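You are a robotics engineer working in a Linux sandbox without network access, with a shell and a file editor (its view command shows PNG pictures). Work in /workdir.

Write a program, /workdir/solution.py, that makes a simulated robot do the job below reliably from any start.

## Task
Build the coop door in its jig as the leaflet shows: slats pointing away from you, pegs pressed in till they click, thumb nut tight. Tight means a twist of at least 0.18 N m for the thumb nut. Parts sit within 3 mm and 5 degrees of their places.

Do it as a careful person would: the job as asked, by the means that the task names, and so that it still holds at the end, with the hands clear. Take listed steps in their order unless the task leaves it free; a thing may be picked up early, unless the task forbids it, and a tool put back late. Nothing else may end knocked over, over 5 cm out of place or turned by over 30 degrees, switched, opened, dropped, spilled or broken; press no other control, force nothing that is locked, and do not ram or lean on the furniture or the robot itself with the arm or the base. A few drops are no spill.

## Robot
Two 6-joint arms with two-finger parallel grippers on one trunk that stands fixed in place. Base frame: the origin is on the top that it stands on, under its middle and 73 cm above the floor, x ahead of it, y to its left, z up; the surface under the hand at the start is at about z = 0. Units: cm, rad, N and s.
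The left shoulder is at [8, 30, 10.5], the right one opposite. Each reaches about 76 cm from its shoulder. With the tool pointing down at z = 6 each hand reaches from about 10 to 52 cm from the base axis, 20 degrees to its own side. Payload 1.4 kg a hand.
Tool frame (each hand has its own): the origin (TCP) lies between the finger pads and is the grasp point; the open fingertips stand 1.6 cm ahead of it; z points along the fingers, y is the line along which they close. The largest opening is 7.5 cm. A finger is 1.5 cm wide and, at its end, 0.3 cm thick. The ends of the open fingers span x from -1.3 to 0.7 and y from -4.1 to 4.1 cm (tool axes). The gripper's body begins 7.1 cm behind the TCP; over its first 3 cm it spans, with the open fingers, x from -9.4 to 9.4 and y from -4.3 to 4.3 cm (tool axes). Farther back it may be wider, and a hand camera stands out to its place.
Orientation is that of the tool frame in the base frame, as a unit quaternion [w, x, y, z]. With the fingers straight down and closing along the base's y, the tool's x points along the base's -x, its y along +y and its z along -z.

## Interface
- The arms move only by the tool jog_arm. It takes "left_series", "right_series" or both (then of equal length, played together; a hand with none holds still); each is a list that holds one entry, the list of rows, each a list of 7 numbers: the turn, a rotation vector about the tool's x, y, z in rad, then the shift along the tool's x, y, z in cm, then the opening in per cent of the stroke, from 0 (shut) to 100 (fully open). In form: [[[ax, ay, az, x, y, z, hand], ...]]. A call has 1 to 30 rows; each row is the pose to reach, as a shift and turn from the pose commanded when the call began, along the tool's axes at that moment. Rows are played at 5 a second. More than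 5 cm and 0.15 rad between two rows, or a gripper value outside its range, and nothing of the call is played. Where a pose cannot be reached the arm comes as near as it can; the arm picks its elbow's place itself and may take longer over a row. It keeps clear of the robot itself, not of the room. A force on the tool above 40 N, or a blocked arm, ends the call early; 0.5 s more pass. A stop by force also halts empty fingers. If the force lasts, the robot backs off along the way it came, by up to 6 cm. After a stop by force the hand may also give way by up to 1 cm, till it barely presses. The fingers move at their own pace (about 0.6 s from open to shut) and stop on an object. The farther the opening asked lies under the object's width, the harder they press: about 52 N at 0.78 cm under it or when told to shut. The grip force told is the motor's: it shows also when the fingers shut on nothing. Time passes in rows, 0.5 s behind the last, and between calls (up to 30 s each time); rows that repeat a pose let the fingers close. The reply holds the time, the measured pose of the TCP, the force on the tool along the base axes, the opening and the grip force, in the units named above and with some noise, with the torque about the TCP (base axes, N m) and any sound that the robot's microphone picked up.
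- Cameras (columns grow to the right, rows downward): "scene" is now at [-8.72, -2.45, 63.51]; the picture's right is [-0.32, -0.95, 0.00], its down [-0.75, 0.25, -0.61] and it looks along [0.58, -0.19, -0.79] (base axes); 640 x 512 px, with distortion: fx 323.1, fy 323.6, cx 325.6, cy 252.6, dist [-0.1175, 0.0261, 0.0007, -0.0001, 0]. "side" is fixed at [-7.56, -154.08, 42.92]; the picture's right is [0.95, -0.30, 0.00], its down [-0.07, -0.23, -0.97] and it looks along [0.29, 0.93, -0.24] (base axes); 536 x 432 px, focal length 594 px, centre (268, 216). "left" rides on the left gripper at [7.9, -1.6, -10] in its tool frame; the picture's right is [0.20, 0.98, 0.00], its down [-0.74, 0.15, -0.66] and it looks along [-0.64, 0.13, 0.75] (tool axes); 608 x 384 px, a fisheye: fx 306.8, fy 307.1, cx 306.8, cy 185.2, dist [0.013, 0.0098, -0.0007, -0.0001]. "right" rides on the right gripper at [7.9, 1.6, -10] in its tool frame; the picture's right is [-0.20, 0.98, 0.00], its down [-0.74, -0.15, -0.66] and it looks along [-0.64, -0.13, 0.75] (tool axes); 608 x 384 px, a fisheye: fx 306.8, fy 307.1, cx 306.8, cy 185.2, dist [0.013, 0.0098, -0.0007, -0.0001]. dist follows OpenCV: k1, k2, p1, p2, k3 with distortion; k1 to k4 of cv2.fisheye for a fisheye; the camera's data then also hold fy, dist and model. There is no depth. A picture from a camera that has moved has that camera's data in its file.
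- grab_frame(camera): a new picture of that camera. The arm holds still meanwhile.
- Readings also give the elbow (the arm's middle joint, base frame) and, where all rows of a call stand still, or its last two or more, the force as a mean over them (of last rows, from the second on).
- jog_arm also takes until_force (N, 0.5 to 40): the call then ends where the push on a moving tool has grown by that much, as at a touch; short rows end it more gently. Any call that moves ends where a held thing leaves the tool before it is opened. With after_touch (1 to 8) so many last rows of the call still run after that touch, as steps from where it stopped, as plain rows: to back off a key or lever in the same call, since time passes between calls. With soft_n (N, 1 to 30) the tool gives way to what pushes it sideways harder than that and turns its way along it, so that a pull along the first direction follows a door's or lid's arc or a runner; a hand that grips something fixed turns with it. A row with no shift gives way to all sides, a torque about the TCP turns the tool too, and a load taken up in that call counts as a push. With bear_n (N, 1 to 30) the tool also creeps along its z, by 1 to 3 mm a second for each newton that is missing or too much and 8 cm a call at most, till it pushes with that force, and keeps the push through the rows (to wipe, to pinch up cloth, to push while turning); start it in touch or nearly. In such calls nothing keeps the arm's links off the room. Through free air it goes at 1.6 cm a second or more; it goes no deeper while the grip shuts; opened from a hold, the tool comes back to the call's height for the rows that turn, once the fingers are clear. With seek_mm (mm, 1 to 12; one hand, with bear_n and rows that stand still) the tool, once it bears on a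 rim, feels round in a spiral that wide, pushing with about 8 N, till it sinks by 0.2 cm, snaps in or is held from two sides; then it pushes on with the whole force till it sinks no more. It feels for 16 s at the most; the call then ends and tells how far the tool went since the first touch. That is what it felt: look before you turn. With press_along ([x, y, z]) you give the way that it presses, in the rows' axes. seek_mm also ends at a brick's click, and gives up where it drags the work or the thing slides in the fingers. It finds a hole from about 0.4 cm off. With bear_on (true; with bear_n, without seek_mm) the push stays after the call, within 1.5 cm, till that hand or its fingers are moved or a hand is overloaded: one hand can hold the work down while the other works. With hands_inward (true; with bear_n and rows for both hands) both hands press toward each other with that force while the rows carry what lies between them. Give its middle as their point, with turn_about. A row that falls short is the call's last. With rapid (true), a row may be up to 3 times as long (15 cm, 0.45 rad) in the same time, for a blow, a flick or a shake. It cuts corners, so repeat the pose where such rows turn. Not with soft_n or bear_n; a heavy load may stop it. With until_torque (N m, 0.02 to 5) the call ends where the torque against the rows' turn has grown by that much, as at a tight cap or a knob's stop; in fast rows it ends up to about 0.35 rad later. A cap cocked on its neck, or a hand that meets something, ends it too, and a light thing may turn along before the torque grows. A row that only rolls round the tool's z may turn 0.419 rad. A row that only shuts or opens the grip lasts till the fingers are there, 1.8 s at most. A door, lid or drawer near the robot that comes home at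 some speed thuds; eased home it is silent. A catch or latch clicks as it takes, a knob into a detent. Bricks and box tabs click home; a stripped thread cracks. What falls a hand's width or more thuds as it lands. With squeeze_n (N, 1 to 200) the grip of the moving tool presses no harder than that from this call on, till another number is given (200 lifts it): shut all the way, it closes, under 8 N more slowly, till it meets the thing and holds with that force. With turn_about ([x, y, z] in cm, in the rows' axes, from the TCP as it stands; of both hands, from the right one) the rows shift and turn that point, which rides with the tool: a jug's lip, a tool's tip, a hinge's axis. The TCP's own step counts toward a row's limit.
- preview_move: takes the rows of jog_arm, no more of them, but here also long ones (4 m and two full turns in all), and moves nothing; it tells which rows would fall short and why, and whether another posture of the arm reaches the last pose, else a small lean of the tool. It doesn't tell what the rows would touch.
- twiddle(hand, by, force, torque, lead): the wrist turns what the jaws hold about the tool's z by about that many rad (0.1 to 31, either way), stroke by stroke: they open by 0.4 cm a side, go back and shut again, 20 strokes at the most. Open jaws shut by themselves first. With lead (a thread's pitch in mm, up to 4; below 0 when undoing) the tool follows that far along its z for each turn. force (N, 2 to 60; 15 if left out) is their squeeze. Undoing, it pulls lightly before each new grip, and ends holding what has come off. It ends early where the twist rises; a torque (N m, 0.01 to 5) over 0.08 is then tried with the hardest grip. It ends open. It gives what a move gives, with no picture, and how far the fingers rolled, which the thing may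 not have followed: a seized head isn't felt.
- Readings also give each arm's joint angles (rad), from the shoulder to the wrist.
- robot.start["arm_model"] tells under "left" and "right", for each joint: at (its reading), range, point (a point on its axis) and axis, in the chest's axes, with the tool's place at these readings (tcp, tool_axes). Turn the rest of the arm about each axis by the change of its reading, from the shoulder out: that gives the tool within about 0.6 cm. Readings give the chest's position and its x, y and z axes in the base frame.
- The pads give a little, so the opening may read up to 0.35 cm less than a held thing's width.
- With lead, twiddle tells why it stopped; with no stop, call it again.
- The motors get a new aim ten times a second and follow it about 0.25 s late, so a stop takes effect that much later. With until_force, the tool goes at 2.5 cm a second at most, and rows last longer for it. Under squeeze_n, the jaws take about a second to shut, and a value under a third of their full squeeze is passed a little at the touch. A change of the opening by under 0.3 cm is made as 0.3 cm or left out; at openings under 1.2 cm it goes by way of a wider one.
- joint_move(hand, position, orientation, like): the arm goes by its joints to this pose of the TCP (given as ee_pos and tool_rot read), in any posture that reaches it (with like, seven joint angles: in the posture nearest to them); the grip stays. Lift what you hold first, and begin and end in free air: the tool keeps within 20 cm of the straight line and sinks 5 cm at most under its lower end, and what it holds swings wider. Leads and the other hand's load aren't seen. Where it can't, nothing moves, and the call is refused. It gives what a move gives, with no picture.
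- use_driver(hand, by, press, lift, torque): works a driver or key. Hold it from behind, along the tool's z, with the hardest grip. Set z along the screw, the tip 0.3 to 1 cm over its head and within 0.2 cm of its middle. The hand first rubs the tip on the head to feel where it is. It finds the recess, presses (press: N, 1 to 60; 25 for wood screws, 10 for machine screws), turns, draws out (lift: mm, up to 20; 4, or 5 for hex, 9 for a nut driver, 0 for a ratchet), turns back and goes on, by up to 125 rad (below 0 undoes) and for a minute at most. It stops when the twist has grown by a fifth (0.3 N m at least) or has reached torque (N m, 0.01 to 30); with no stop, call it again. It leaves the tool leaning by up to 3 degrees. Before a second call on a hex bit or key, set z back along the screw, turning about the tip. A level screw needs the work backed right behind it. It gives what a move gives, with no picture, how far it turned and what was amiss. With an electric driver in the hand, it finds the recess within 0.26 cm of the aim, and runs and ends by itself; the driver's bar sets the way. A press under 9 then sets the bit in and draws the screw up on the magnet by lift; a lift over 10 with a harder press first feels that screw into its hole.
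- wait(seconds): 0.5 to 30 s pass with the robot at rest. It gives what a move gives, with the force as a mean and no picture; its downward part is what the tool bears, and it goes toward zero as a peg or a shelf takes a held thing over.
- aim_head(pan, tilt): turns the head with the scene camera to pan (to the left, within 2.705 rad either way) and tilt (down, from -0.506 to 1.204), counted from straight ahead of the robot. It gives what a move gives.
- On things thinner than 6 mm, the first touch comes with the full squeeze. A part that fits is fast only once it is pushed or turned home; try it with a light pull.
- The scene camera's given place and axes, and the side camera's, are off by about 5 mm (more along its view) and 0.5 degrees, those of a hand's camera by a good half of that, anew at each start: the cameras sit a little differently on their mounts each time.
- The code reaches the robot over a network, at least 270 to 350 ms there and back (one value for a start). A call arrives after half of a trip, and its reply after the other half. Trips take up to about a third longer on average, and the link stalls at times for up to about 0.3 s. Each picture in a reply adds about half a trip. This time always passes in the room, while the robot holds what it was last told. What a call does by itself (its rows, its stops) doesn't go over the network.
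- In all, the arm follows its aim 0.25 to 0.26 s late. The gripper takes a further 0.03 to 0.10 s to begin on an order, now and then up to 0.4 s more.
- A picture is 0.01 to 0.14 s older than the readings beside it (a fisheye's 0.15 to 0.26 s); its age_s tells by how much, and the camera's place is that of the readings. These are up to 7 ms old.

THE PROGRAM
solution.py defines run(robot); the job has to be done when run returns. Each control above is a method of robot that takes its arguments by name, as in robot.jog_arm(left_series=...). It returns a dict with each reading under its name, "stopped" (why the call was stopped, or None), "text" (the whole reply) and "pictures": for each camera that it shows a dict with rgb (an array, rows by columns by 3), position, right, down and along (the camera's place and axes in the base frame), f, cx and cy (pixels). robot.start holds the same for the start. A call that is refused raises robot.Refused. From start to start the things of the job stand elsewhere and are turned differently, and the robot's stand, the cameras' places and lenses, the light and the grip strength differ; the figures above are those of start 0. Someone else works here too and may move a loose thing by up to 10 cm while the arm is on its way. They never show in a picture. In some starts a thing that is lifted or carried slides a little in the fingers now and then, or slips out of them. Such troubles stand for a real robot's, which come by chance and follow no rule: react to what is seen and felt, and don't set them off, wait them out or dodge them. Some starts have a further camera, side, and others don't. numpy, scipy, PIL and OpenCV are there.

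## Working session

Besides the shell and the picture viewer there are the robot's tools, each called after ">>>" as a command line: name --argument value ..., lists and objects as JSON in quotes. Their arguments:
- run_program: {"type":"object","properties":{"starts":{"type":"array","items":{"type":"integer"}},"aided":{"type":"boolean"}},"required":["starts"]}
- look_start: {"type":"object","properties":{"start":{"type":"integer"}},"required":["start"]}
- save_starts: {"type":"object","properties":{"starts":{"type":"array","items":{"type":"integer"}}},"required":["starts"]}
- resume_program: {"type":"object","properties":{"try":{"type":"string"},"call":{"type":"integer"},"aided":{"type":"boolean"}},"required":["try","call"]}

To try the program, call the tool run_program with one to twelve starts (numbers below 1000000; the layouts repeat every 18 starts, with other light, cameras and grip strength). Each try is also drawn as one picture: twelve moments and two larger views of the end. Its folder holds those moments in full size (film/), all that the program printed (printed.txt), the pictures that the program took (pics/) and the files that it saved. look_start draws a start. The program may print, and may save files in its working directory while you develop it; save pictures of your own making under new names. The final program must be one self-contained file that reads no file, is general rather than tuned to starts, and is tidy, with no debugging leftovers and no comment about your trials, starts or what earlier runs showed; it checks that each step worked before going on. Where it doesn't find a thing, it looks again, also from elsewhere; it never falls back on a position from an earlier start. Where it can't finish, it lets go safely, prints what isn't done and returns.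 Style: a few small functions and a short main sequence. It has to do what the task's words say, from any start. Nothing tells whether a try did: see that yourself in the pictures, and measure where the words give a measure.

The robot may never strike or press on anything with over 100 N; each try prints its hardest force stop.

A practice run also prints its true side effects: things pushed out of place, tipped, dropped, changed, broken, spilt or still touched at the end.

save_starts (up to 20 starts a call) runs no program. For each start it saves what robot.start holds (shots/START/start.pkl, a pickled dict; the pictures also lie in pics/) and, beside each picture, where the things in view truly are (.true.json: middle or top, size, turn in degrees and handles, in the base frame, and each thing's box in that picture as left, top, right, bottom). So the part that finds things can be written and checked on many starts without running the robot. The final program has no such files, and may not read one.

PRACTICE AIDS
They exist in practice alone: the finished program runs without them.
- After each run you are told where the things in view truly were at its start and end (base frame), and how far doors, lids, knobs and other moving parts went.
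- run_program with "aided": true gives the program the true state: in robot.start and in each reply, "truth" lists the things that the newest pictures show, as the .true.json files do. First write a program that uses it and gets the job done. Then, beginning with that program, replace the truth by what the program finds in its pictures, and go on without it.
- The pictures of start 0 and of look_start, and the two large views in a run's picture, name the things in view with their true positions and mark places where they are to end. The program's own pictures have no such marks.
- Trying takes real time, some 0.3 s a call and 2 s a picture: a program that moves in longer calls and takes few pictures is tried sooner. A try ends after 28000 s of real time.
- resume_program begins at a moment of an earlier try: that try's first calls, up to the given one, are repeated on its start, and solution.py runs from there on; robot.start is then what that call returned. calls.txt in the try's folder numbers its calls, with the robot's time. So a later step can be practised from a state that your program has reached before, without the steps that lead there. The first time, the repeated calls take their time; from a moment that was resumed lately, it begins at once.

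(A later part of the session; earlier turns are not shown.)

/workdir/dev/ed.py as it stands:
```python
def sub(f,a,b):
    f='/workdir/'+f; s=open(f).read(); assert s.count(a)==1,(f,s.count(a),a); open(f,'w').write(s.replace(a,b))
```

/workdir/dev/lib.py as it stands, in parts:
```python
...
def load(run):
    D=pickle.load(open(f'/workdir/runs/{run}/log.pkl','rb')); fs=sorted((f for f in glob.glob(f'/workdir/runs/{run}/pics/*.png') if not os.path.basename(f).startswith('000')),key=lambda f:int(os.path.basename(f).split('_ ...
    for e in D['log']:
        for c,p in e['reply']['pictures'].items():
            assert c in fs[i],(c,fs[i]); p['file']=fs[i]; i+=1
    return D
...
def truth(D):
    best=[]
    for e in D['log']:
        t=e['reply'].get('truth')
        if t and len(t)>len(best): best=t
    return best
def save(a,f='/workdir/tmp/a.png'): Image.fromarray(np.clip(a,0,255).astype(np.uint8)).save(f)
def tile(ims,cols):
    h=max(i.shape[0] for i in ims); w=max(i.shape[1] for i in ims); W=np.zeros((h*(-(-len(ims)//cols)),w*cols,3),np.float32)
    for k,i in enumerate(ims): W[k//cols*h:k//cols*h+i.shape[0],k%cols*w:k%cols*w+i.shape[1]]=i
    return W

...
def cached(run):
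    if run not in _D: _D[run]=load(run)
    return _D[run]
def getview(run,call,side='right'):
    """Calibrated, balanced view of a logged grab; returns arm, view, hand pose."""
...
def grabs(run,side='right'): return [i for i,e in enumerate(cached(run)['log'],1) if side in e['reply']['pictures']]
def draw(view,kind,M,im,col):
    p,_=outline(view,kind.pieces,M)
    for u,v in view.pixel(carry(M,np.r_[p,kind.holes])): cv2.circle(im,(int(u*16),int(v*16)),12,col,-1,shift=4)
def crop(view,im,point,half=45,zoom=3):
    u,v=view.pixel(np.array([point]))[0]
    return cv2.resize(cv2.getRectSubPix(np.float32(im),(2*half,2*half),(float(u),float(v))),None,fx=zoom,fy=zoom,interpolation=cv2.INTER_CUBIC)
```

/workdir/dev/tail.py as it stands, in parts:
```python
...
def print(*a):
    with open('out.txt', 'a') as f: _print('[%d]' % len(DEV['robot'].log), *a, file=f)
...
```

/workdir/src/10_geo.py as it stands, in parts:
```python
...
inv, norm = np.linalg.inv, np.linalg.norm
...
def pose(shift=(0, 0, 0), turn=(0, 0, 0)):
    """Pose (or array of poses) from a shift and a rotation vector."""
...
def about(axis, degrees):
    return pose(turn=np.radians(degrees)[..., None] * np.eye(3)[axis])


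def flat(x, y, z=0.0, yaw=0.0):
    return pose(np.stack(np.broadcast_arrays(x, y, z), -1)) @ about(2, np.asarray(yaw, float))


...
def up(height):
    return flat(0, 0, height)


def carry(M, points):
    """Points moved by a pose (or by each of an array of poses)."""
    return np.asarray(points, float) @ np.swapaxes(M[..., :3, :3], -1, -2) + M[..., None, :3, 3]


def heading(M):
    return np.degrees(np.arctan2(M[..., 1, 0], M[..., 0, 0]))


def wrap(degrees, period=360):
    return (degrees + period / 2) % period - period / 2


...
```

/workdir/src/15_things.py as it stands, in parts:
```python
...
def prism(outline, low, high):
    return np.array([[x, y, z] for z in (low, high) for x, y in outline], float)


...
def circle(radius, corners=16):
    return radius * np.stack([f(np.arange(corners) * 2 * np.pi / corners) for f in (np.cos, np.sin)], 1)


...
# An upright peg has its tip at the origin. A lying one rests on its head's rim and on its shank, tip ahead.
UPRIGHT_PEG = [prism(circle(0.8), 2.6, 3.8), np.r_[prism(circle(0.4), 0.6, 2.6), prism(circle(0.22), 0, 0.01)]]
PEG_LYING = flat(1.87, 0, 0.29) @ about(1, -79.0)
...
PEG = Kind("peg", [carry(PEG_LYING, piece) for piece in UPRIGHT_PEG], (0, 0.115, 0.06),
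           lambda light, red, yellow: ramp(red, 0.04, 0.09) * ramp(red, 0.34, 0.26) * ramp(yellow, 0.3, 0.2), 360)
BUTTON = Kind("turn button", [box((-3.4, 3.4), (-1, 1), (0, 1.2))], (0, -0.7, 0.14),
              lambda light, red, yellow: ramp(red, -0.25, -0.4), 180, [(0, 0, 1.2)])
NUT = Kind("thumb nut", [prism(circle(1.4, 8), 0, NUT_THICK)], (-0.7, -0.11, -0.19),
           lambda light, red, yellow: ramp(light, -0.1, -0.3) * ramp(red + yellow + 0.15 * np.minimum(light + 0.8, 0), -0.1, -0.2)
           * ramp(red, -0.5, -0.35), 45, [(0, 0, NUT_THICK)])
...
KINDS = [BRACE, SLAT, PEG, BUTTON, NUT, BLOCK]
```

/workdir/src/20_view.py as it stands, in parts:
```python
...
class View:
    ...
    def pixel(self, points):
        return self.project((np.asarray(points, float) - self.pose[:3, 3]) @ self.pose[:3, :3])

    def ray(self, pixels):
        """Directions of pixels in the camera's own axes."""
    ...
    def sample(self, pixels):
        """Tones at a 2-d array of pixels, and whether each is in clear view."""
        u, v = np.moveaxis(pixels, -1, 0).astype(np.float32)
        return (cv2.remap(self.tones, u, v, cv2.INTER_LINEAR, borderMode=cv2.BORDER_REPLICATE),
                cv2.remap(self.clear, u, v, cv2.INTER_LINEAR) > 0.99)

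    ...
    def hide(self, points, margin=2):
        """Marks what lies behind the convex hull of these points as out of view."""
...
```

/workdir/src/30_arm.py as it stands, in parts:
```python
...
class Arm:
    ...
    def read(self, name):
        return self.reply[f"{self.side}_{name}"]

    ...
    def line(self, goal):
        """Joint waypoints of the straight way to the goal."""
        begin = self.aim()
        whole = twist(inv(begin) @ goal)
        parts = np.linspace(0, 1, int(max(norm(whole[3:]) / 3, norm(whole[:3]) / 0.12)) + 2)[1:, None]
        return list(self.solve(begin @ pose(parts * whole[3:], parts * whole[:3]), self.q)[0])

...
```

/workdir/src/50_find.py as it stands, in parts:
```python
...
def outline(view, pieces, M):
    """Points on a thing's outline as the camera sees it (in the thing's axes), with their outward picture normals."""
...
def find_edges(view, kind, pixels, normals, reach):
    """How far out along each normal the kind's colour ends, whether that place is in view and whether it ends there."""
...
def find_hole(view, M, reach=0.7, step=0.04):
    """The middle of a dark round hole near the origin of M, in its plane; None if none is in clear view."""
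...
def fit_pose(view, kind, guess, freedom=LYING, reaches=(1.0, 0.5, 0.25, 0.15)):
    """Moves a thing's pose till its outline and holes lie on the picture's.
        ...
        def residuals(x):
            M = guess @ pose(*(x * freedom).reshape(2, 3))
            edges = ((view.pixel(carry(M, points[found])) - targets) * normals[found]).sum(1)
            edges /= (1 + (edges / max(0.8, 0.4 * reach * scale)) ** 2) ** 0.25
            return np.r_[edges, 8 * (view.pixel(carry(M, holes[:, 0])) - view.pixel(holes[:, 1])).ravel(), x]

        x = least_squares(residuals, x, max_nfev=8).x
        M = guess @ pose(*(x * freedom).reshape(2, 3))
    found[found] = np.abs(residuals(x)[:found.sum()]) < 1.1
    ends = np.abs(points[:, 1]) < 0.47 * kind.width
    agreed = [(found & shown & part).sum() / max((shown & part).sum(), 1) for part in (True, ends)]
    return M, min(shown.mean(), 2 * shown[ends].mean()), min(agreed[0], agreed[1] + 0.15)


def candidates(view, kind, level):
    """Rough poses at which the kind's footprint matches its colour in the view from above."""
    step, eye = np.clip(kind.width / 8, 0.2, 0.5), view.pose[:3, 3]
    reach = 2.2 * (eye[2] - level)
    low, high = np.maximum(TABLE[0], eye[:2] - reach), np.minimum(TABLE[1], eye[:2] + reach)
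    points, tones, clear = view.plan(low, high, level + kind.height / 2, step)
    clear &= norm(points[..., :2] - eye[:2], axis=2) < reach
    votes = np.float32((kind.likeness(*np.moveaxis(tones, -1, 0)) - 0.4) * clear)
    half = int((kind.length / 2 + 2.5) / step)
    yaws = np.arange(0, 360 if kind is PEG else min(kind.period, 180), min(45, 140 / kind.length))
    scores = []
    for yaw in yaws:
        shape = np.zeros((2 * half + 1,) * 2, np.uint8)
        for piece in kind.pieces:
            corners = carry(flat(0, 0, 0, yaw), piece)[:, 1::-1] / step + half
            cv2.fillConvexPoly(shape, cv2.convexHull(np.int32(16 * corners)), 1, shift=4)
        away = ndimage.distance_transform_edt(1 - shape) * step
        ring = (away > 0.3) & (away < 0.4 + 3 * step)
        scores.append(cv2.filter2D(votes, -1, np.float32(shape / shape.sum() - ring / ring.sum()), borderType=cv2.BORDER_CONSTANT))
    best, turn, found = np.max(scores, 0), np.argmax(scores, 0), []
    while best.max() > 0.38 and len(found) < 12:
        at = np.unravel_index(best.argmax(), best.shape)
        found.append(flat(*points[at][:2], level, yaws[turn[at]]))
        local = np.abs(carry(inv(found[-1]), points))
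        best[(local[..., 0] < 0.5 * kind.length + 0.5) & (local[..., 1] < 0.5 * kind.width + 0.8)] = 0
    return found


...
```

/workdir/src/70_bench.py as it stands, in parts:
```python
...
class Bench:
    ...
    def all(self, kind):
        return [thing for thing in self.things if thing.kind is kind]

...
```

View /workdir/start0/pics/000_scene.png

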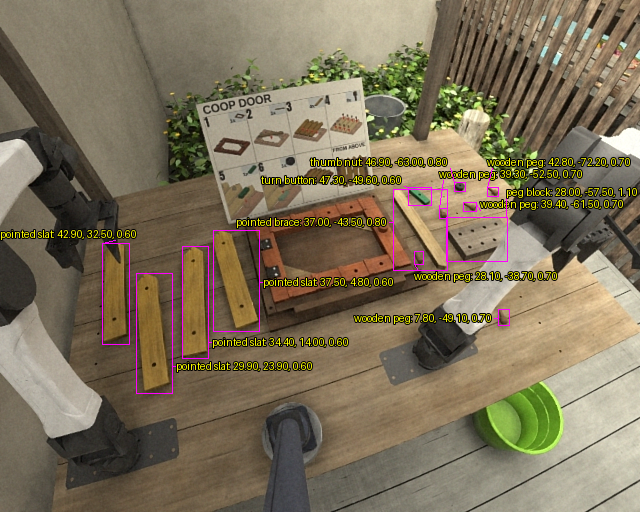

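```bash
cd /workdir && cat tmp/i1.py; cat tmp/v4.py; cat tmp/s1.py; ls shots | head -30; python3 - <<'E'
exec(open('dev/lib.py').read())
D=cached('018_start1')
t=truth(D)
for x in t: print(x)
E
```

```text
exec(open('/workdir/dev/lib.py').read())
ims=[]
for call in (364,366,368,371,374,386,407,409,411,445,447,449):
    arm,view,hand=getview('018_start1',call)
    c=candidates(view,PEG,0); out=[]
    for g in c:
        fits=[fit_pose(view,PEG,g@about(2,t)) for t in (0.,180.)]
        M,sh,ag=max(fits,key=lambda f:f[2]); out.append('(%.1f %.1f %d | %.2f %.2f/%.2f)'%(*M[:2,3],heading(M),sh,ag,min(f[2] for f in fits)))
        if len(out)==1:
            im=view.rgb.copy(); draw(view,PEG,M,im,(0,0,255)); ims.append(crop(view,im,M[:3,3]))
            t=view.sample(view.pixel(carry(M,[[HEAD[0],0,1.4],[0.6,0,0.8],[0,2.5,0]]))[None])[0][0]; out.append(str(t.round(2).tolist()))
    print(call,*out)
save(tile(ims,4))
exec(open('/workdir/dev/lib.py').read())
# list grabs between calls with camera position; tile them
run=sys.argv[1]; D=load(run); a,b=int(sys.argv[2]),int(sys.argv[3]); ims=[]
for i,e in enumerate(D['log'],1):
    if a<=i<=b:
        for c,p in e['reply']['pictures'].items():
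            im=np.ascontiguousarray(pic(p)['rgb']); cv2.putText(im,str(i),(5,25),0,0.9,(255,0,255),2); ims.append(im); print(i,c,np.array(p['position']),np.array(p['along']))
save(tile(ims[:12],2 if len(ims)<5 else 3))
import sys,re
# compact peg summary of a run
for run in sys.argv[1:]:
    print('==',run); line=''
    on=False
    for l in open(f'/workdir/runs/{run}/out.txt'):
        m=re.match(r'\[(\d+)\]\s+(.*)',l)
        if not m: continue
        c,t=m.groups()
        if t.startswith('STEP'):
            if line: print(line[:700])
            on='peg' in t; line=(c+' '+t[5:]+':') if on else ''
        elif on:
            v=[float(x) for x in re.findall(r'-?\d+\.\d*',t)]
            if t.startswith('take'): line+=' T(%.0f,%.0f,z%.1f)'%(v[0],v[1],v[5])
            elif t.startswith('hold'): line+=' H(%.2f,%.2f)'%(v[1],v[7])
            elif t.startswith('hole'): line+=' o(%.2f,%.2f)'%(v[0],v[1]) if v else ' oNone'
            elif t.startswith('glide'): line+=' g%.2f'%v[2]
            elif t.startswith('press'): line+=(' p%.1f:%.2f/%.0f'%(v[0],v[3],v[6]) if v[0]==0 or 'snap' in t or v[0]>2 else '')+('*' if 'snap' in t else '')
            elif t.startswith('LOST'): line+=' LOST'+t.split()[-1][:-2]
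            elif t.startswith('TROUBLE'): line+=' TROUBLE'
    if line: print(line[:700])
0
1
10
11
12
13
14
15
16
17
2
3
4
5
6
7
8
9
{'name': 'pointed brace', 'centre': [27.9, -41.5, 0.8], 'size': [28.1, 3.2, 1.6], 'yaw': -179.0, 'tilt': 0, 'foot_top_z': [0.0, 1.7]}
{'name': 'pointed slat', 'centre': [43.9, 5.3, 0.6], 'size': [4.8, 28.2, 1.2], 'yaw': -88.0, 'tilt': 0, 'foot_top_z': [0.0, 1.2]}
{'name': 'pointed slat', 'centre': [26.3, 13.2, 0.6], 'size': [4.8, 28.2, 1.2], 'yaw': -87.0, 'tilt': 0, 'foot_top_z': [0.0, 1.2]}
{'name': 'pointed slat', 'centre': [42.5, 22.1, 0.6], 'size': [4.8, 28.2, 1.2], 'yaw': -87.0, 'tilt': 0, 'foot_top_z': [0.0, 1.2]}
{'name': 'pointed slat', 'centre': [36.2, 34.2, 0.6], 'size': [4.8, 28.2, 1.2], 'yaw': 86.0, 'tilt': 0, 'foot_top_z': [0.0, 1.2]}
{'name': 'turn button', 'centre': [18.7, -54.9, 0.6], 'size': [2.0, 6.8, 1.2], 'yaw': 176.0, 'tilt': 0, 'foot_top_z': [0.0, 1.2]}
{'name': 'wooden peg', 'centre': [51.8, -61.3, 0.7], 'size': [1.6, 1.6, 3.8], 'yaw': -30.0, 'tilt': 79, 'foot_top_z': [-0.5, 1.8]}
{'name': 'wooden peg', 'centre': [56.3, -46.1, 0.7], 'size': [1.6, 1.6, 3.8], 'yaw': 159.0, 'tilt': 79, 'foot_top_z': [-0.5, 1.8]}
{'name': 'wooden peg', 'centre': [60.0, -61.2, 0.7], 'size': [1.6, 1.6, 3.8], 'yaw': 172.0, 'tilt': 79, 'foot_top_z': [-0.5, 1.8]}
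{'name': 'wooden peg', 'centre': [37.0, -49.4, 0.7], 'size': [1.6, 1.6, 3.8], 'yaw': 34.0, 'tilt': 79, 'foot_top_z': [-0.5, 1.8]}
{'name': 'wooden peg', 'centre': [52.9, -51.6, 0.7], 'size': [1.6, 1.6, 3.8], 'yaw': -119.0, 'tilt': 79, 'foot_top_z': [-0.5, 1.8]}
{'name': 'wooden peg', 'centre': [41.0, -63.5, 0.7], 'size': [1.6, 1.6, 3.8], 'yaw': -111.0, 'tilt': 79, 'foot_top_z': [-0.5, 1.8]}
{'name': 'wooden peg', 'centre': [34.9, -69.1, 0.7], 'size': [1.6, 1.6, 3.8], 'yaw': -170.0, 'tilt': 79, 'foot_top_z': [-0.5, 1.8]}
{'name': 'wooden peg', 'centre': [39.3, -72.9, 0.7], 'size': [1.6, 1.6, 3.8], 'yaw': 14.0, 'tilt': 79, 'foot_top_z': [-0.5, 1.8]}
{'name': 'thumb nut', 'centre': [7.4, -54.7, 0.8], 'size': [2.8, 2.8, 1.6], 'yaw': 67.0, 'tilt': 0, 'foot_top_z': [0.0, 1.6]}
{'name': 'peg block', 'centre': [28.0, -57.5, 1.1], 'size': [16.0, 8.5, 2.2], 'yaw': -90.0, 'tilt': 0, 'foot_top_z': [0.0, 2.2]}
```

```bash
cd /workdir && export OMP_NUM_THREADS=1 && cat > tmp/d1.py <<'E'
exec(open('/workdir/dev/lib.py').read())
# list grabs with open hand per run
for run in ['018_start1','018_start5','018_start7','018_start9','019_start1','019_start9','020_start9','012_start16','012_start17','012_start2','011_start8']:
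    D=cached(run); g=grabs(run)
    print(run,len(D['log']),len(g),list(D['extra'].get('states',{}).keys())[:2], sum(1 for c in g if D['log'][c-1]['reply'].get('truth')))
E
python3 tmp/d1.py; cat > tmp/d2.py <<'E'
exec(open('/workdir/dev/lib.py').read())
ims=[]
for run,calls in (('018_start1',(364,366,368,407,445,447)),):
  for call in calls:
    arm,view,hand=getview(run,call)
    best=min((t for t in view.truth if t['name']=='wooden peg' and t['tilt']>60),key=lambda t:norm(np.array(t['centre'])-view.pose[:3,3]))
    print(call,best,view.pose[:3,3])
    ims.append(crop(view,view.rgb,best['centre'],40,5))
save(tile(ims,3))
E
python3 tmp/d2.py
```

```text
018_start1 1782 441 [79, 120] 441
018_start5 1421 363 [79, 247] 363
018_start7 2361 706 [79, 121] 706
018_start9 824 119 [79, 194] 119
019_start1 113 0 [] 0
019_start9 113 0 [] 0
020_start9 73 0 [] 0
012_start16 304 48 [78, 108] 48
012_start17 214 38 [78, 99] 38
012_start2 176 36 [78, 101] 36
011_start8 4 0 [] 0
364 {'name': 'wooden peg', 'centre': [37.0, -49.4, 0.7], 'size': [1.6, 1.6, 3.8], 'yaw': 34.0, 'tilt': 79, 'foot_top_z': [-0.5, 1.8]} [ 32.3  -50.83  16.12]
366 {'name': 'wooden peg', 'centre': [37.0, -49.4, 0.7], 'size': [1.6, 1.6, 3.8], 'yaw': 34.0, 'tilt': 79, 'foot_top_z': [-0.5, 1.8]} [ 32.41 -47.8   16.19]
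368 {'name': 'wooden peg', 'centre': [37.0, -49.4, 0.7], 'size': [1.6, 1.6, 3.8], 'yaw': 34.0, 'tilt': 79, 'foot_top_z': [-0.5, 1.8]} [ 34.18 -53.28  16.22]
407 {'name': 'wooden peg', 'centre': [39.8, -57.2, 0.6], 'size': [1.6, 1.6, 3.8], 'yaw': -43.0, 'tilt': 80, 'foot_top_z': [-0.8, 2.1]} [ 41.3  -53.71  16.06]
445 {'name': 'wooden peg', 'centre': [39.8, -57.2, 0.6], 'size': [1.6, 1.6, 3.8], 'yaw': -43.0, 'tilt': 80, 'foot_top_z': [-0.8, 2.1]} [ 46.77 -54.49  12.27]
447 {'name': 'wooden peg', 'centre': [47.1, -44.6, 0.7], 'size': [1.6, 1.6, 3.8], 'yaw': -76.0, 'tilt': 79, 'foot_top_z': [-0.7, 2.0]} [ 54.01 -45.25   8.88]
```

View /workdir/tmp/a.png

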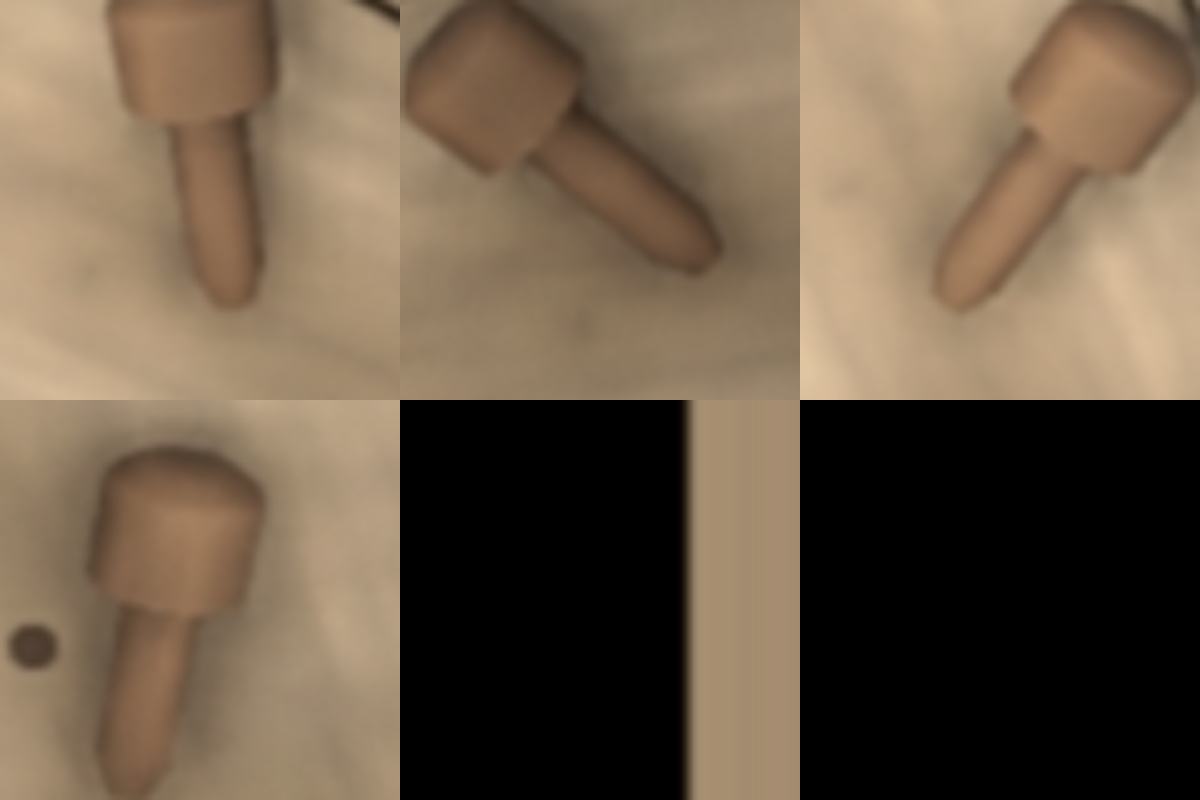

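```bash
cd /workdir && export OMP_NUM_THREADS=1 && cat > tmp/d3.py <<'E'
exec(open('/workdir/dev/lib.py').read())
# dataset of distinct open-hand views
out=[]
for run in ['018_start1','018_start5','018_start7','018_start9','012_start16','012_start17','012_start2']:
    D=cached(run); seen=[]; n=0
    for c in grabs(run):
        e=D['log'][c-1]['reply']; p=e['pictures']['right']
        w=next(x['reply']['right_gripper_width'] for x in D['log'][c-2::-1] if 'right_gripper_width' in x['reply'])
        if w<7: continue
        key=np.r_[p['position'],10*np.array(p['along']),10*np.array(p['right'])]
        if any(norm(key-k)<2.0 for k in seen): continue
        seen.append(key); out.append((run,c)); n+=1
    print(run,n)
pickle.dump(out,open('tmp/dset.pkl','wb'))
E
python3 tmp/d3.py; cat > tmp/d4.py <<'E'
exec(open('/workdir/dev/lib.py').read())
dset=pickle.load(open('tmp/dset.pkl','rb')); S=[]
for run,c in dset:
    arm,view,hand=getview(run,c)
    for t in view.truth:
        if t['name']=='wooden peg' and t['tilt']>70 and t['centre'][2]<0.9 and norm(np.array(t['centre'])-view.pose[:3,3])<19:
            px=view.pixel(np.array(t['centre'])+np.array([[2.5,0,0],[-2.5,0,0],[0,2.5,0],[0,-2.5,0]]))
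            if not view.sample(px[None])[1].all(): continue
            fits=[fit_pose(view,PEG,flat(*t['centre'][:2],0,t['yaw']+a)) for a in (0,90,180,270)]
            k=int(np.argmax([f[2] for f in fits])); M,sh,ag=fits[k]
            if ag>0.65: S.append((run,c,M,t)); print(run[-2:],c,k,'%.2f'%ag,(inv(M)@flat(*t['centre']))[:2,3],round(wrap(heading(M)-t['yaw'])),end=' | ') if len(S)%6==0 else 0
pickle.dump(S,open('tmp/pegs.pkl','wb')); print(len(S))
E
python3 tmp/d4.py
```

```text
018_start1 73
018_start5 81
018_start7 71
018_start9 64
012_start16 24
012_start17 28
012_start2 28
t1 337 0 0.88 [0.33 0.08] 0 | t1 389 1 0.83 [ 0.16 -0.53] 87 | t1 437 1 0.79 [ 0.41 -0.03] 87 | t1 447 1 0.73 [-1.49 -0.46] 122 | t1 964 0 0.84 [-0.56 -0.1 ] 0 | t5 420 0 0.78 [ 0.36 -0.07] 0 | t5 428 0 0.86 [ 0.21 -0.49] 1 | t5 437 0 0.79 [ 0.13 -0.4 ] 0 | t5 503 1 0.80 [-0.56 -0.28] 67 | t5 631 1 0.81 [ 0.03 -0.55] 80 | t5 684 0 0.86 [-0.33  0.43] 1 | t5 852 3 0.82 [0.32 0.11] -68 | t7 267 0 0.77 [-0.47  0.52] 0 | t7 318 0 0.75 [-0.07  0.57] -15 | t7 390 0 0.86 [-0.65 -0.09] 0 | t7 475 0 0.80 [ 0.38 -0.37] 56 | t7 750 0 0.85 [-0.58  0.46] -1 | t9 380 0 0.81 [ 0.26 -1.33] 0 | t9 463 0 0.74 [-0.83 -1.07] 0 | t9 551 0 0.90 [ 0.64 -1.24] 0 | 123
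```

```bash
cd /workdir && export OMP_NUM_THREADS=1 && cat > tmp/d5.py <<'E'
exec(open('/workdir/dev/lib.py').read())
S=pickle.load(open('tmp/pegs.pkl','rb'))
# profile: measure edge position as (axial z, radius) via ray distance to the axis
pts=[]
for run,c,M,t in S:
    arm,view,hand=getview(run,c)
    eye=carry(inv(M@PEG_LYING),[view.pose[:3,3]])[0]
    el=np.degrees(np.arctan2(eye[2]-1.9,np.hypot(*eye[:2])))
    if abs(el)>22: continue
    p,n=outline(view,PEG.pieces,M); px=view.pixel(carry(M,p))
    sh,shown,found=find_edges(view,PEG,px,n,3)
    tg=(px+sh[:,None]*n)[found]
    d=view.ray(tg)@view.pose[:3,:3].T@(M@PEG_LYING)[:3,:3]
    s=-(eye[:2]@d[:,:2].T)/(d[:,:2]**2).sum(1); P=eye+s[:,None]*d
    sg=np.sign(np.cross(eye[:2],d[:,:2]))
    pts+=list(np.c_[P[:,2],sg*np.hypot(P[:,0],P[:,1]),np.full(len(P),abs(el))])
pts=np.array(pts); print(len(pts))
im=np.full((500,1100,3),255,np.uint8)
for z in np.arange(0,4.1,0.2): cv2.line(im,(int(100+z*230),0),(int(100+z*230),499),(220,220,220) if round(z*5)%5 else (150,150,150),1)
for r in np.arange(-1,1.01,0.1): cv2.line(im,(0,int(250-r*230)),(1099,int(250-r*230)),(220,220,220) if round(r*10)%4 else (150,150,150),1)
for z,r,e in pts: cv2.circle(im,(int(100+z*230),int(250-r*230)),2,(200,0,0) if e<10 else (0,0,200),-1)
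save(im)
E
python3 tmp/d5.py 2>&1 | grep -v -i deprec | tail -3
```

```text
  sg=np.sign(np.cross(eye[:2],d[:,:2]))
4678
```

View /workdir/tmp/a.png

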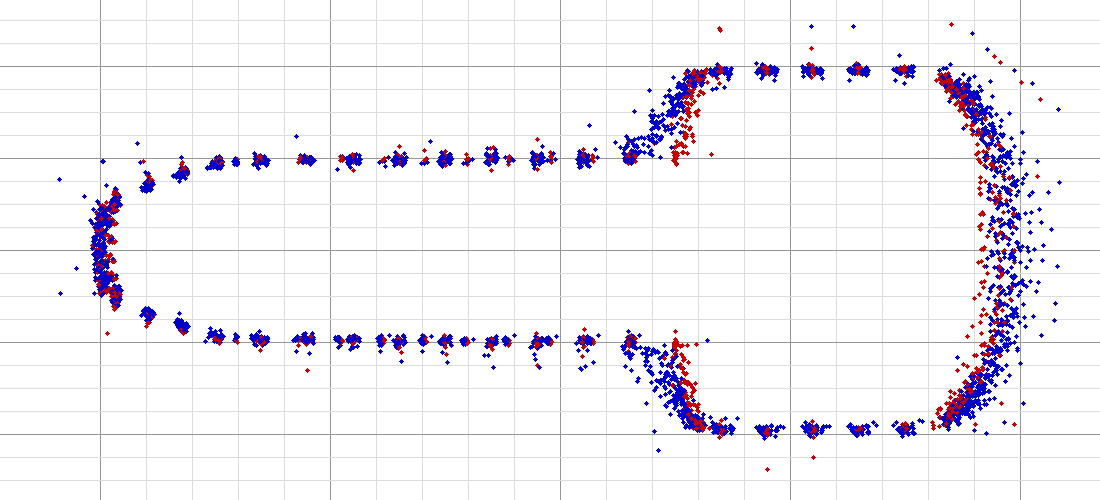

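```bash
cd /workdir && export OMP_NUM_THREADS=1 && python3 - <<'E'
exec(open('dev/ed.py').read())
sub('src/15_things.py',"UPRIGHT_PEG = [prism(circle(0.8), 2.6, 3.8), np.r_[prism(circle(0.4), 0.6, 2.6), prism(circle(0.22), 0, 0.01)]]",
"UPRIGHT_PEG = [np.r_[prism(circle(0.79), 2.6, 3.6), prism(circle(0.6), 3.79, 3.8)],\n               np.r_[prism(circle(0.4), 0.6, 2.6), prism(circle(0.22), 0, 0.01)]]")
sub('src/50_find.py',"found[found] = np.abs(residuals(x)[:found.sum()]) < 1.1","found[found] = np.abs(residuals(x)[:found.sum()]) < max(1.1, 0.08 * scale)")
E
cat > tmp/d6.py <<'E'
exec(open('/workdir/dev/lib.py').read())
dset=pickle.load(open('tmp/dset.pkl','rb')); part=int(sys.argv[1]); out=[]; T=[]
names={PEG:'wooden peg',NUT:'thumb nut',BUTTON:'turn button'}
for run,c in dset[part::2]:
    arm,view,hand=getview(run,c)
    for M,corners in view.fixed: view.hide(carry(M,corners))
    off=np.r_[view.frame[:2,3]-[37,-19],0]
    for kind in names:
        tr=[t for t in view.truth if t['name']==names[kind] and t['centre'][2]<1.0]
        for j,t in enumerate(tr):
            P=np.array(t['centre'])+off; px=view.pixel(P+np.array([[2,0,0],[-2,0,0],[0,2,0],[0,-2,0],[0,0,0]]))
            T.append((run,c,kind.name,j,P,view.sample(px[None])[1].all(),view.pose[:3,3]))
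        for n,g in enumerate(candidates(view,kind,0)):
            for turn in np.arange(0.0,kind.period,180):
                M,sh,ag=fit_pose(view,kind,g@about(2,turn))
                d=[norm((np.array(t['centre'])+off)[:2]-M[:2,3]) for t in tr]
                out.append(dict(run=run,c=c,kind=kind.name,n=n,M=M,sh=sh,ag=ag,d=min(d+[99]),j=int(np.argmin(d+[99])),eye=view.pose[:3,3]))
pickle.dump((out,T),open(f'tmp/cand{part}.pkl','wb')); print(len(out),len(T))
E
time (python3 tmp/d6.py 0 & python3 tmp/d6.py 1; wait)
```

```text
1461 1589
1446 1598
real	1m30.010s
user	2m52.944s
sys	0m1.339s
```

```bash
cd /workdir && export OMP_NUM_THREADS=1 && python3 - <<'E'
exec(open('dev/ed.py').read())
sub('src/50_find.py',"def candidates(view",'''def stands_out(view, kind, M):
    """How much more of the kind's colour lies within a thing's outline (in its worst piece) than just round it."""
    hulls = [cv2.convexHull(np.int32(16 * view.pixel(carry(M, piece)))) for piece in kind.pieces]
    masks = [cv2.fillConvexPoly(np.zeros(view.clear.shape, np.uint8), hull, 1, shift=4) > 0 for hull in hulls]
    away = cv2.distanceTransform(np.uint8(~np.any(masks, 0)), cv2.DIST_L2, 3)
    ring = (away > 1.5) & (away < 2.5 + 0.4 * view.focal[0] / norm(M[:3, 3] - view.pose[:3, 3]))
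    shares = [kind.likeness(*view.tones[part & (view.clear > 0)].T) for part in masks + [ring]]
    shares = [share.mean() if len(share) else 0.5 for share in shares]
    return min(shares[:-1]), shares[-1]


def candidates(view''')
E
cat > tmp/d7.py <<'E'
exec(open('/workdir/dev/lib.py').read())
C=[];T=[]
for p in (0,1):
    a,b=pickle.load(open(f'tmp/cand{p}.pkl','rb')); C+=a; T+=b
K={k.name:k for k in KINDS}; last=None
for x in C:
    if x['sh']<0.5 or x['ag']<0.4: x['in'],x['ring'],x['hole']=0,0,0; continue
    if last!=(x['run'],x['c']):
        last=(x['run'],x['c']); arm,view,hand=getview(*last)
        for M,corners in view.fixed: view.hide(carry(M,corners))
    x['in'],x['ring']=stands_out(view,K[x['kind']],x['M'])
    x['hole']=x['kind']!='peg' and find_hole(view,x['M']@up(K[x['kind']].height),0.3) is not None
pickle.dump((C,T),open('tmp/cand.pkl','wb'))
E
python3 tmp/d7.py; cat > tmp/d8.py <<'E'
exec(open('/workdir/dev/lib.py').read())
C,T=pickle.load(open('tmp/cand.pkl','rb'))
for kind in ('peg','thumb nut','turn button'):
    G={}
    for x in C:
        if x['kind']==kind and x['sh']>0.6 and x['ag']>0.4: G.setdefault((x['run'],x['c'],x['n']),[]).append(x)
    B=[max(g,key=lambda x:x['ag']+x['in']-x['ring']) for g in G.values()]
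    im=np.full((520,1040,3),255,np.uint8)
    for v in np.arange(0,1.01,0.1):
        for o in (0,520):
            cv2.line(im,(o+int(10+v*500),0),(o+int(10+v*500),519),(220,220,220),1); cv2.line(im,(o,int(510-v*500)),(o+519,int(510-v*500)),(220,220,220),1)
    for x in B:
        slope=norm(x['M'][:2,3]-x['eye'][:2])/x['eye'][2]
        col=(0,160,0) if x['d']<1.0 else (230,150,0) if x['d']<2.5 else (220,0,0)
        cv2.circle(im,(int(10+x['ag']*500+np.random.randn()),int(510-(x['in']-x['ring'])*500)),2,col,-1)
        cv2.circle(im,(520+int(10+slope/2.5*500),int(510-(x['ag']+x['in']-x['ring'])/2*500)),2,col,-1)
    cv2.putText(im,kind,(20,30),0,0.8,(0,0,0),2)
    globals().setdefault('ims',[]).append(im)
save(tile(ims,1))
E
python3 tmp/d8.py
```

```text
(no output)
```

View /workdir/tmp/a.png

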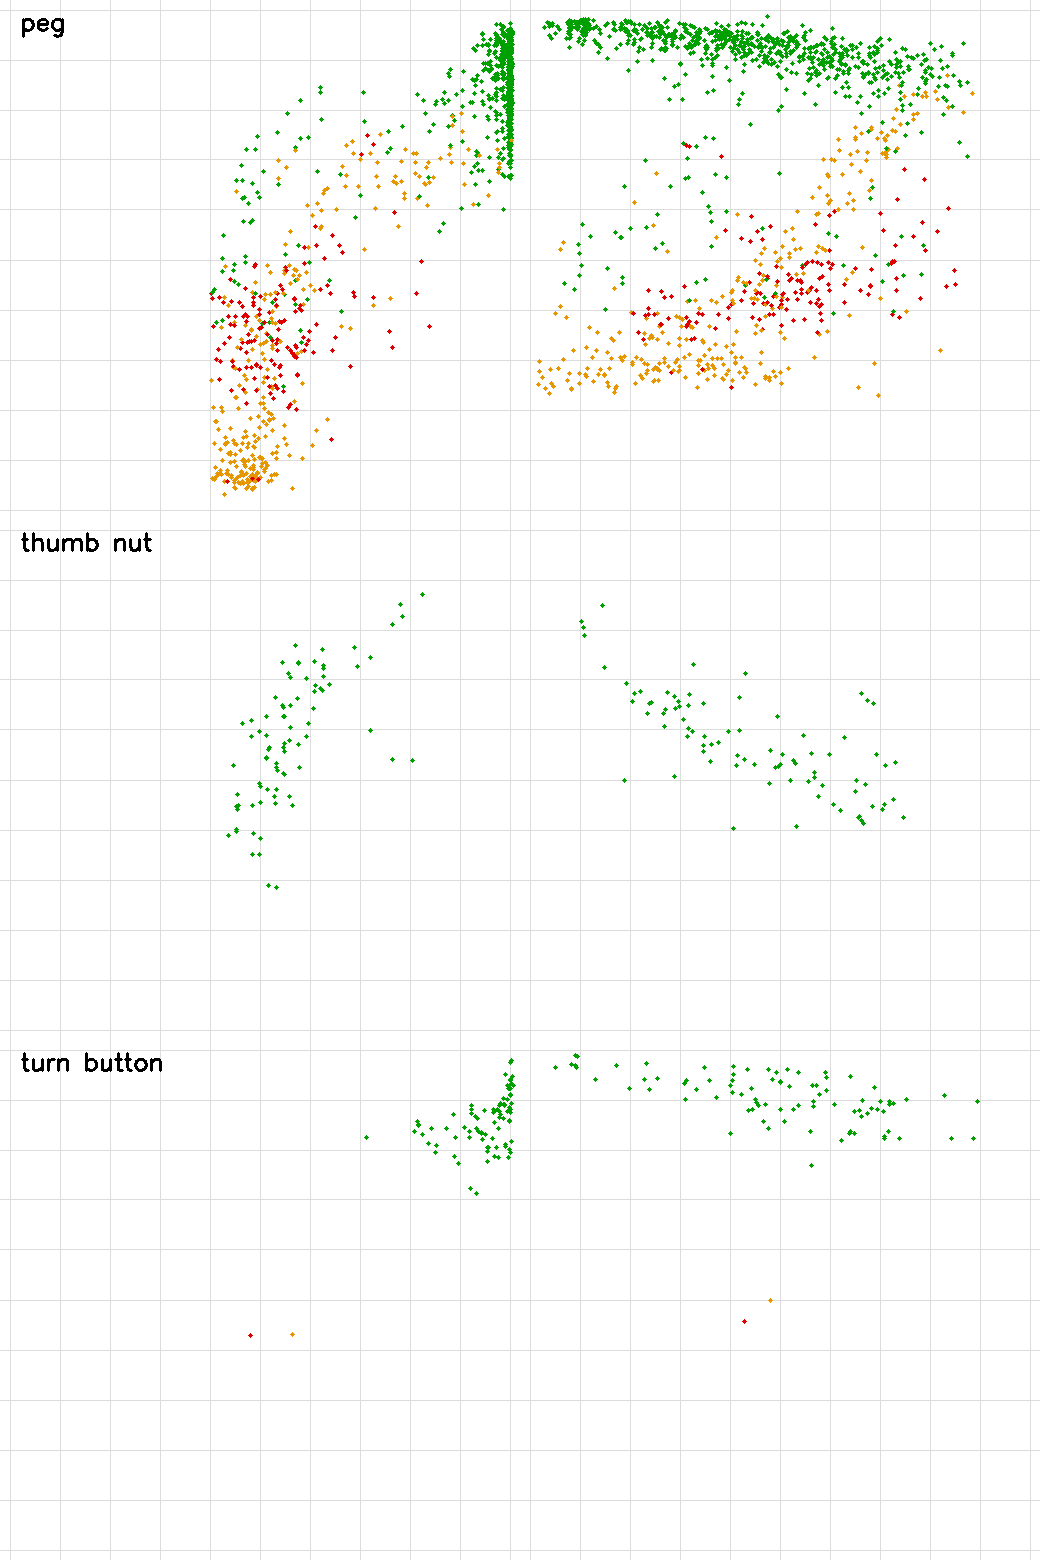

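```bash
cd /workdir && export OMP_NUM_THREADS=1 && cat > tmp/d9.py <<'E'
exec(open('/workdir/dev/lib.py').read())
C,T=pickle.load(open('tmp/cand.pkl','rb')); ims=[];seen={}
for run,c,name,j,P,vis,eye in sorted(T,key=lambda t:norm(t[4]-t[6])):
    if name=='thumb nut' and vis:
        seen[run]=seen.get(run,0)+1
        if seen[run] not in (1,7): continue
        arm,view,hand=getview(run,c)
        M,sh,ag=max((fit_pose(view,NUT,flat(*P[:2],0,a)) for a in (0,22)),key=lambda f:f[2])
        h=int(2.6*300/norm(P-eye)); im=view.rgb.copy(); a=crop(view,im,P,h,100/h)[:200,:200]
        draw(view,NUT,M,im,(255,0,0)); lk=NUT.likeness(*np.moveaxis(view.tones,-1,0))[...,None]*np.ones(3)*255
        ims+=[a,crop(view,im,P,h,100/h)[:200,:200],crop(view,lk,P,h,100/h)[:200,:200]]
        w=(eye-M[:3,3])[:2]; w/=norm(w)
        pts=M[:3,3]+np.array([[*(-0.9*w),1.6],[*(1.33*w),0.8],[*(1.33*w),0.25],[*(1.9*w),0]])
        print(run,c,'%.0f ag %.2f'%(norm(P-eye),ag),*view.sample(view.pixel(pts)[None])[0][0],arm.tone[1:])
save(tile(ims,6))
E
python3 tmp/d9.py
```

```text
018_start7 2190 16 ag 0.27 [-0.18 -0.1  -0.18] [-0.39  0.   -0.03] [-0.12  0.   -0.01] [ 0.32  0.01 -0.  ] [0.16 0.19]
018_start1 1638 16 ag 0.81 [-0.51 -0.11 -0.18] [-0.79 -0.01 -0.05] [-0.56  0.01  0.  ] [-0.17  0.    0.02] [0.13 0.19]
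018_start9 684 16 ag 0.78 [-0.73 -0.11 -0.21] [-0.86  0.02 -0.02] [-0.59  0.01 -0.01] [-0.29  0.03  0.05] [0.19 0.25]
018_start7 263 18 ag 0.58 [-0.58 -0.1  -0.19] [-1.44 -0.   -0.05] [-0.59  0.    0.01] [-0.33  0.02  0.02] [0.16 0.19]
018_start5 831 19 ag 0.55 [-0.61 -0.12 -0.2 ] [-1.45  0.01  0.04] [-0.61  0.01  0.01] [-0.34  0.03 -0.  ] [0.23 0.31]
012_start16 54 22 ag 0.55 [-0.67 -0.1  -0.19] [-1.48  0.01 -0.09] [-0.66  0.02 -0.02] [-0.37  0.02 -0.01] [0.15 0.23]
012_start2 58 25 ag 0.55 [-0.38 -0.11 -0.18] [-1.55 -0.01 -0.07] [-0.98  0.   -0.  ] [-0.18 -0.    0.01] [0.09 0.14]
018_start9 52 25 ag 0.62 [-0.4  -0.11 -0.21] [-1.4   0.01 -0.02] [-0.69  0.01 -0.02] [-0.19  0.01 -0.01] [0.19 0.25]
012_start17 72 26 ag 0.62 [-0.67 -0.13 -0.18] [-1.25 -0.03 -0.06] [-0.39 -0.01 -0.02] [-0.12  0.01 -0.  ] [0.12 0.22]
018_start5 424 31 ag 0.45 [-0.34 -0.07 -0.13] [-1.42 -0.    0.02] [-0.98  0.04  0.03] [0.   0.01 0.02] [0.23 0.31]
012_start2 72 35 ag 0.53 [-0.28 -0.09 -0.16] [-1.48 -0.02 -0.05] [-0.7   0.   -0.02] [-0.13  0.    0.01] [0.09 0.14]
018_start1 439 39 ag 0.47 [-0.58 -0.08 -0.13] [-1.52 -0.02 -0.08] [-0.57  0.01 -0.02] [-0.17  0.01  0.01] [0.13 0.19]
012_start16 29 53 ag 0.42 [-0.46 -0.05 -0.12] [-1.37  0.01 -0.03] [-0.4   0.01 -0.02] [-0.03  0.   -0.02] [0.15 0.23]
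```

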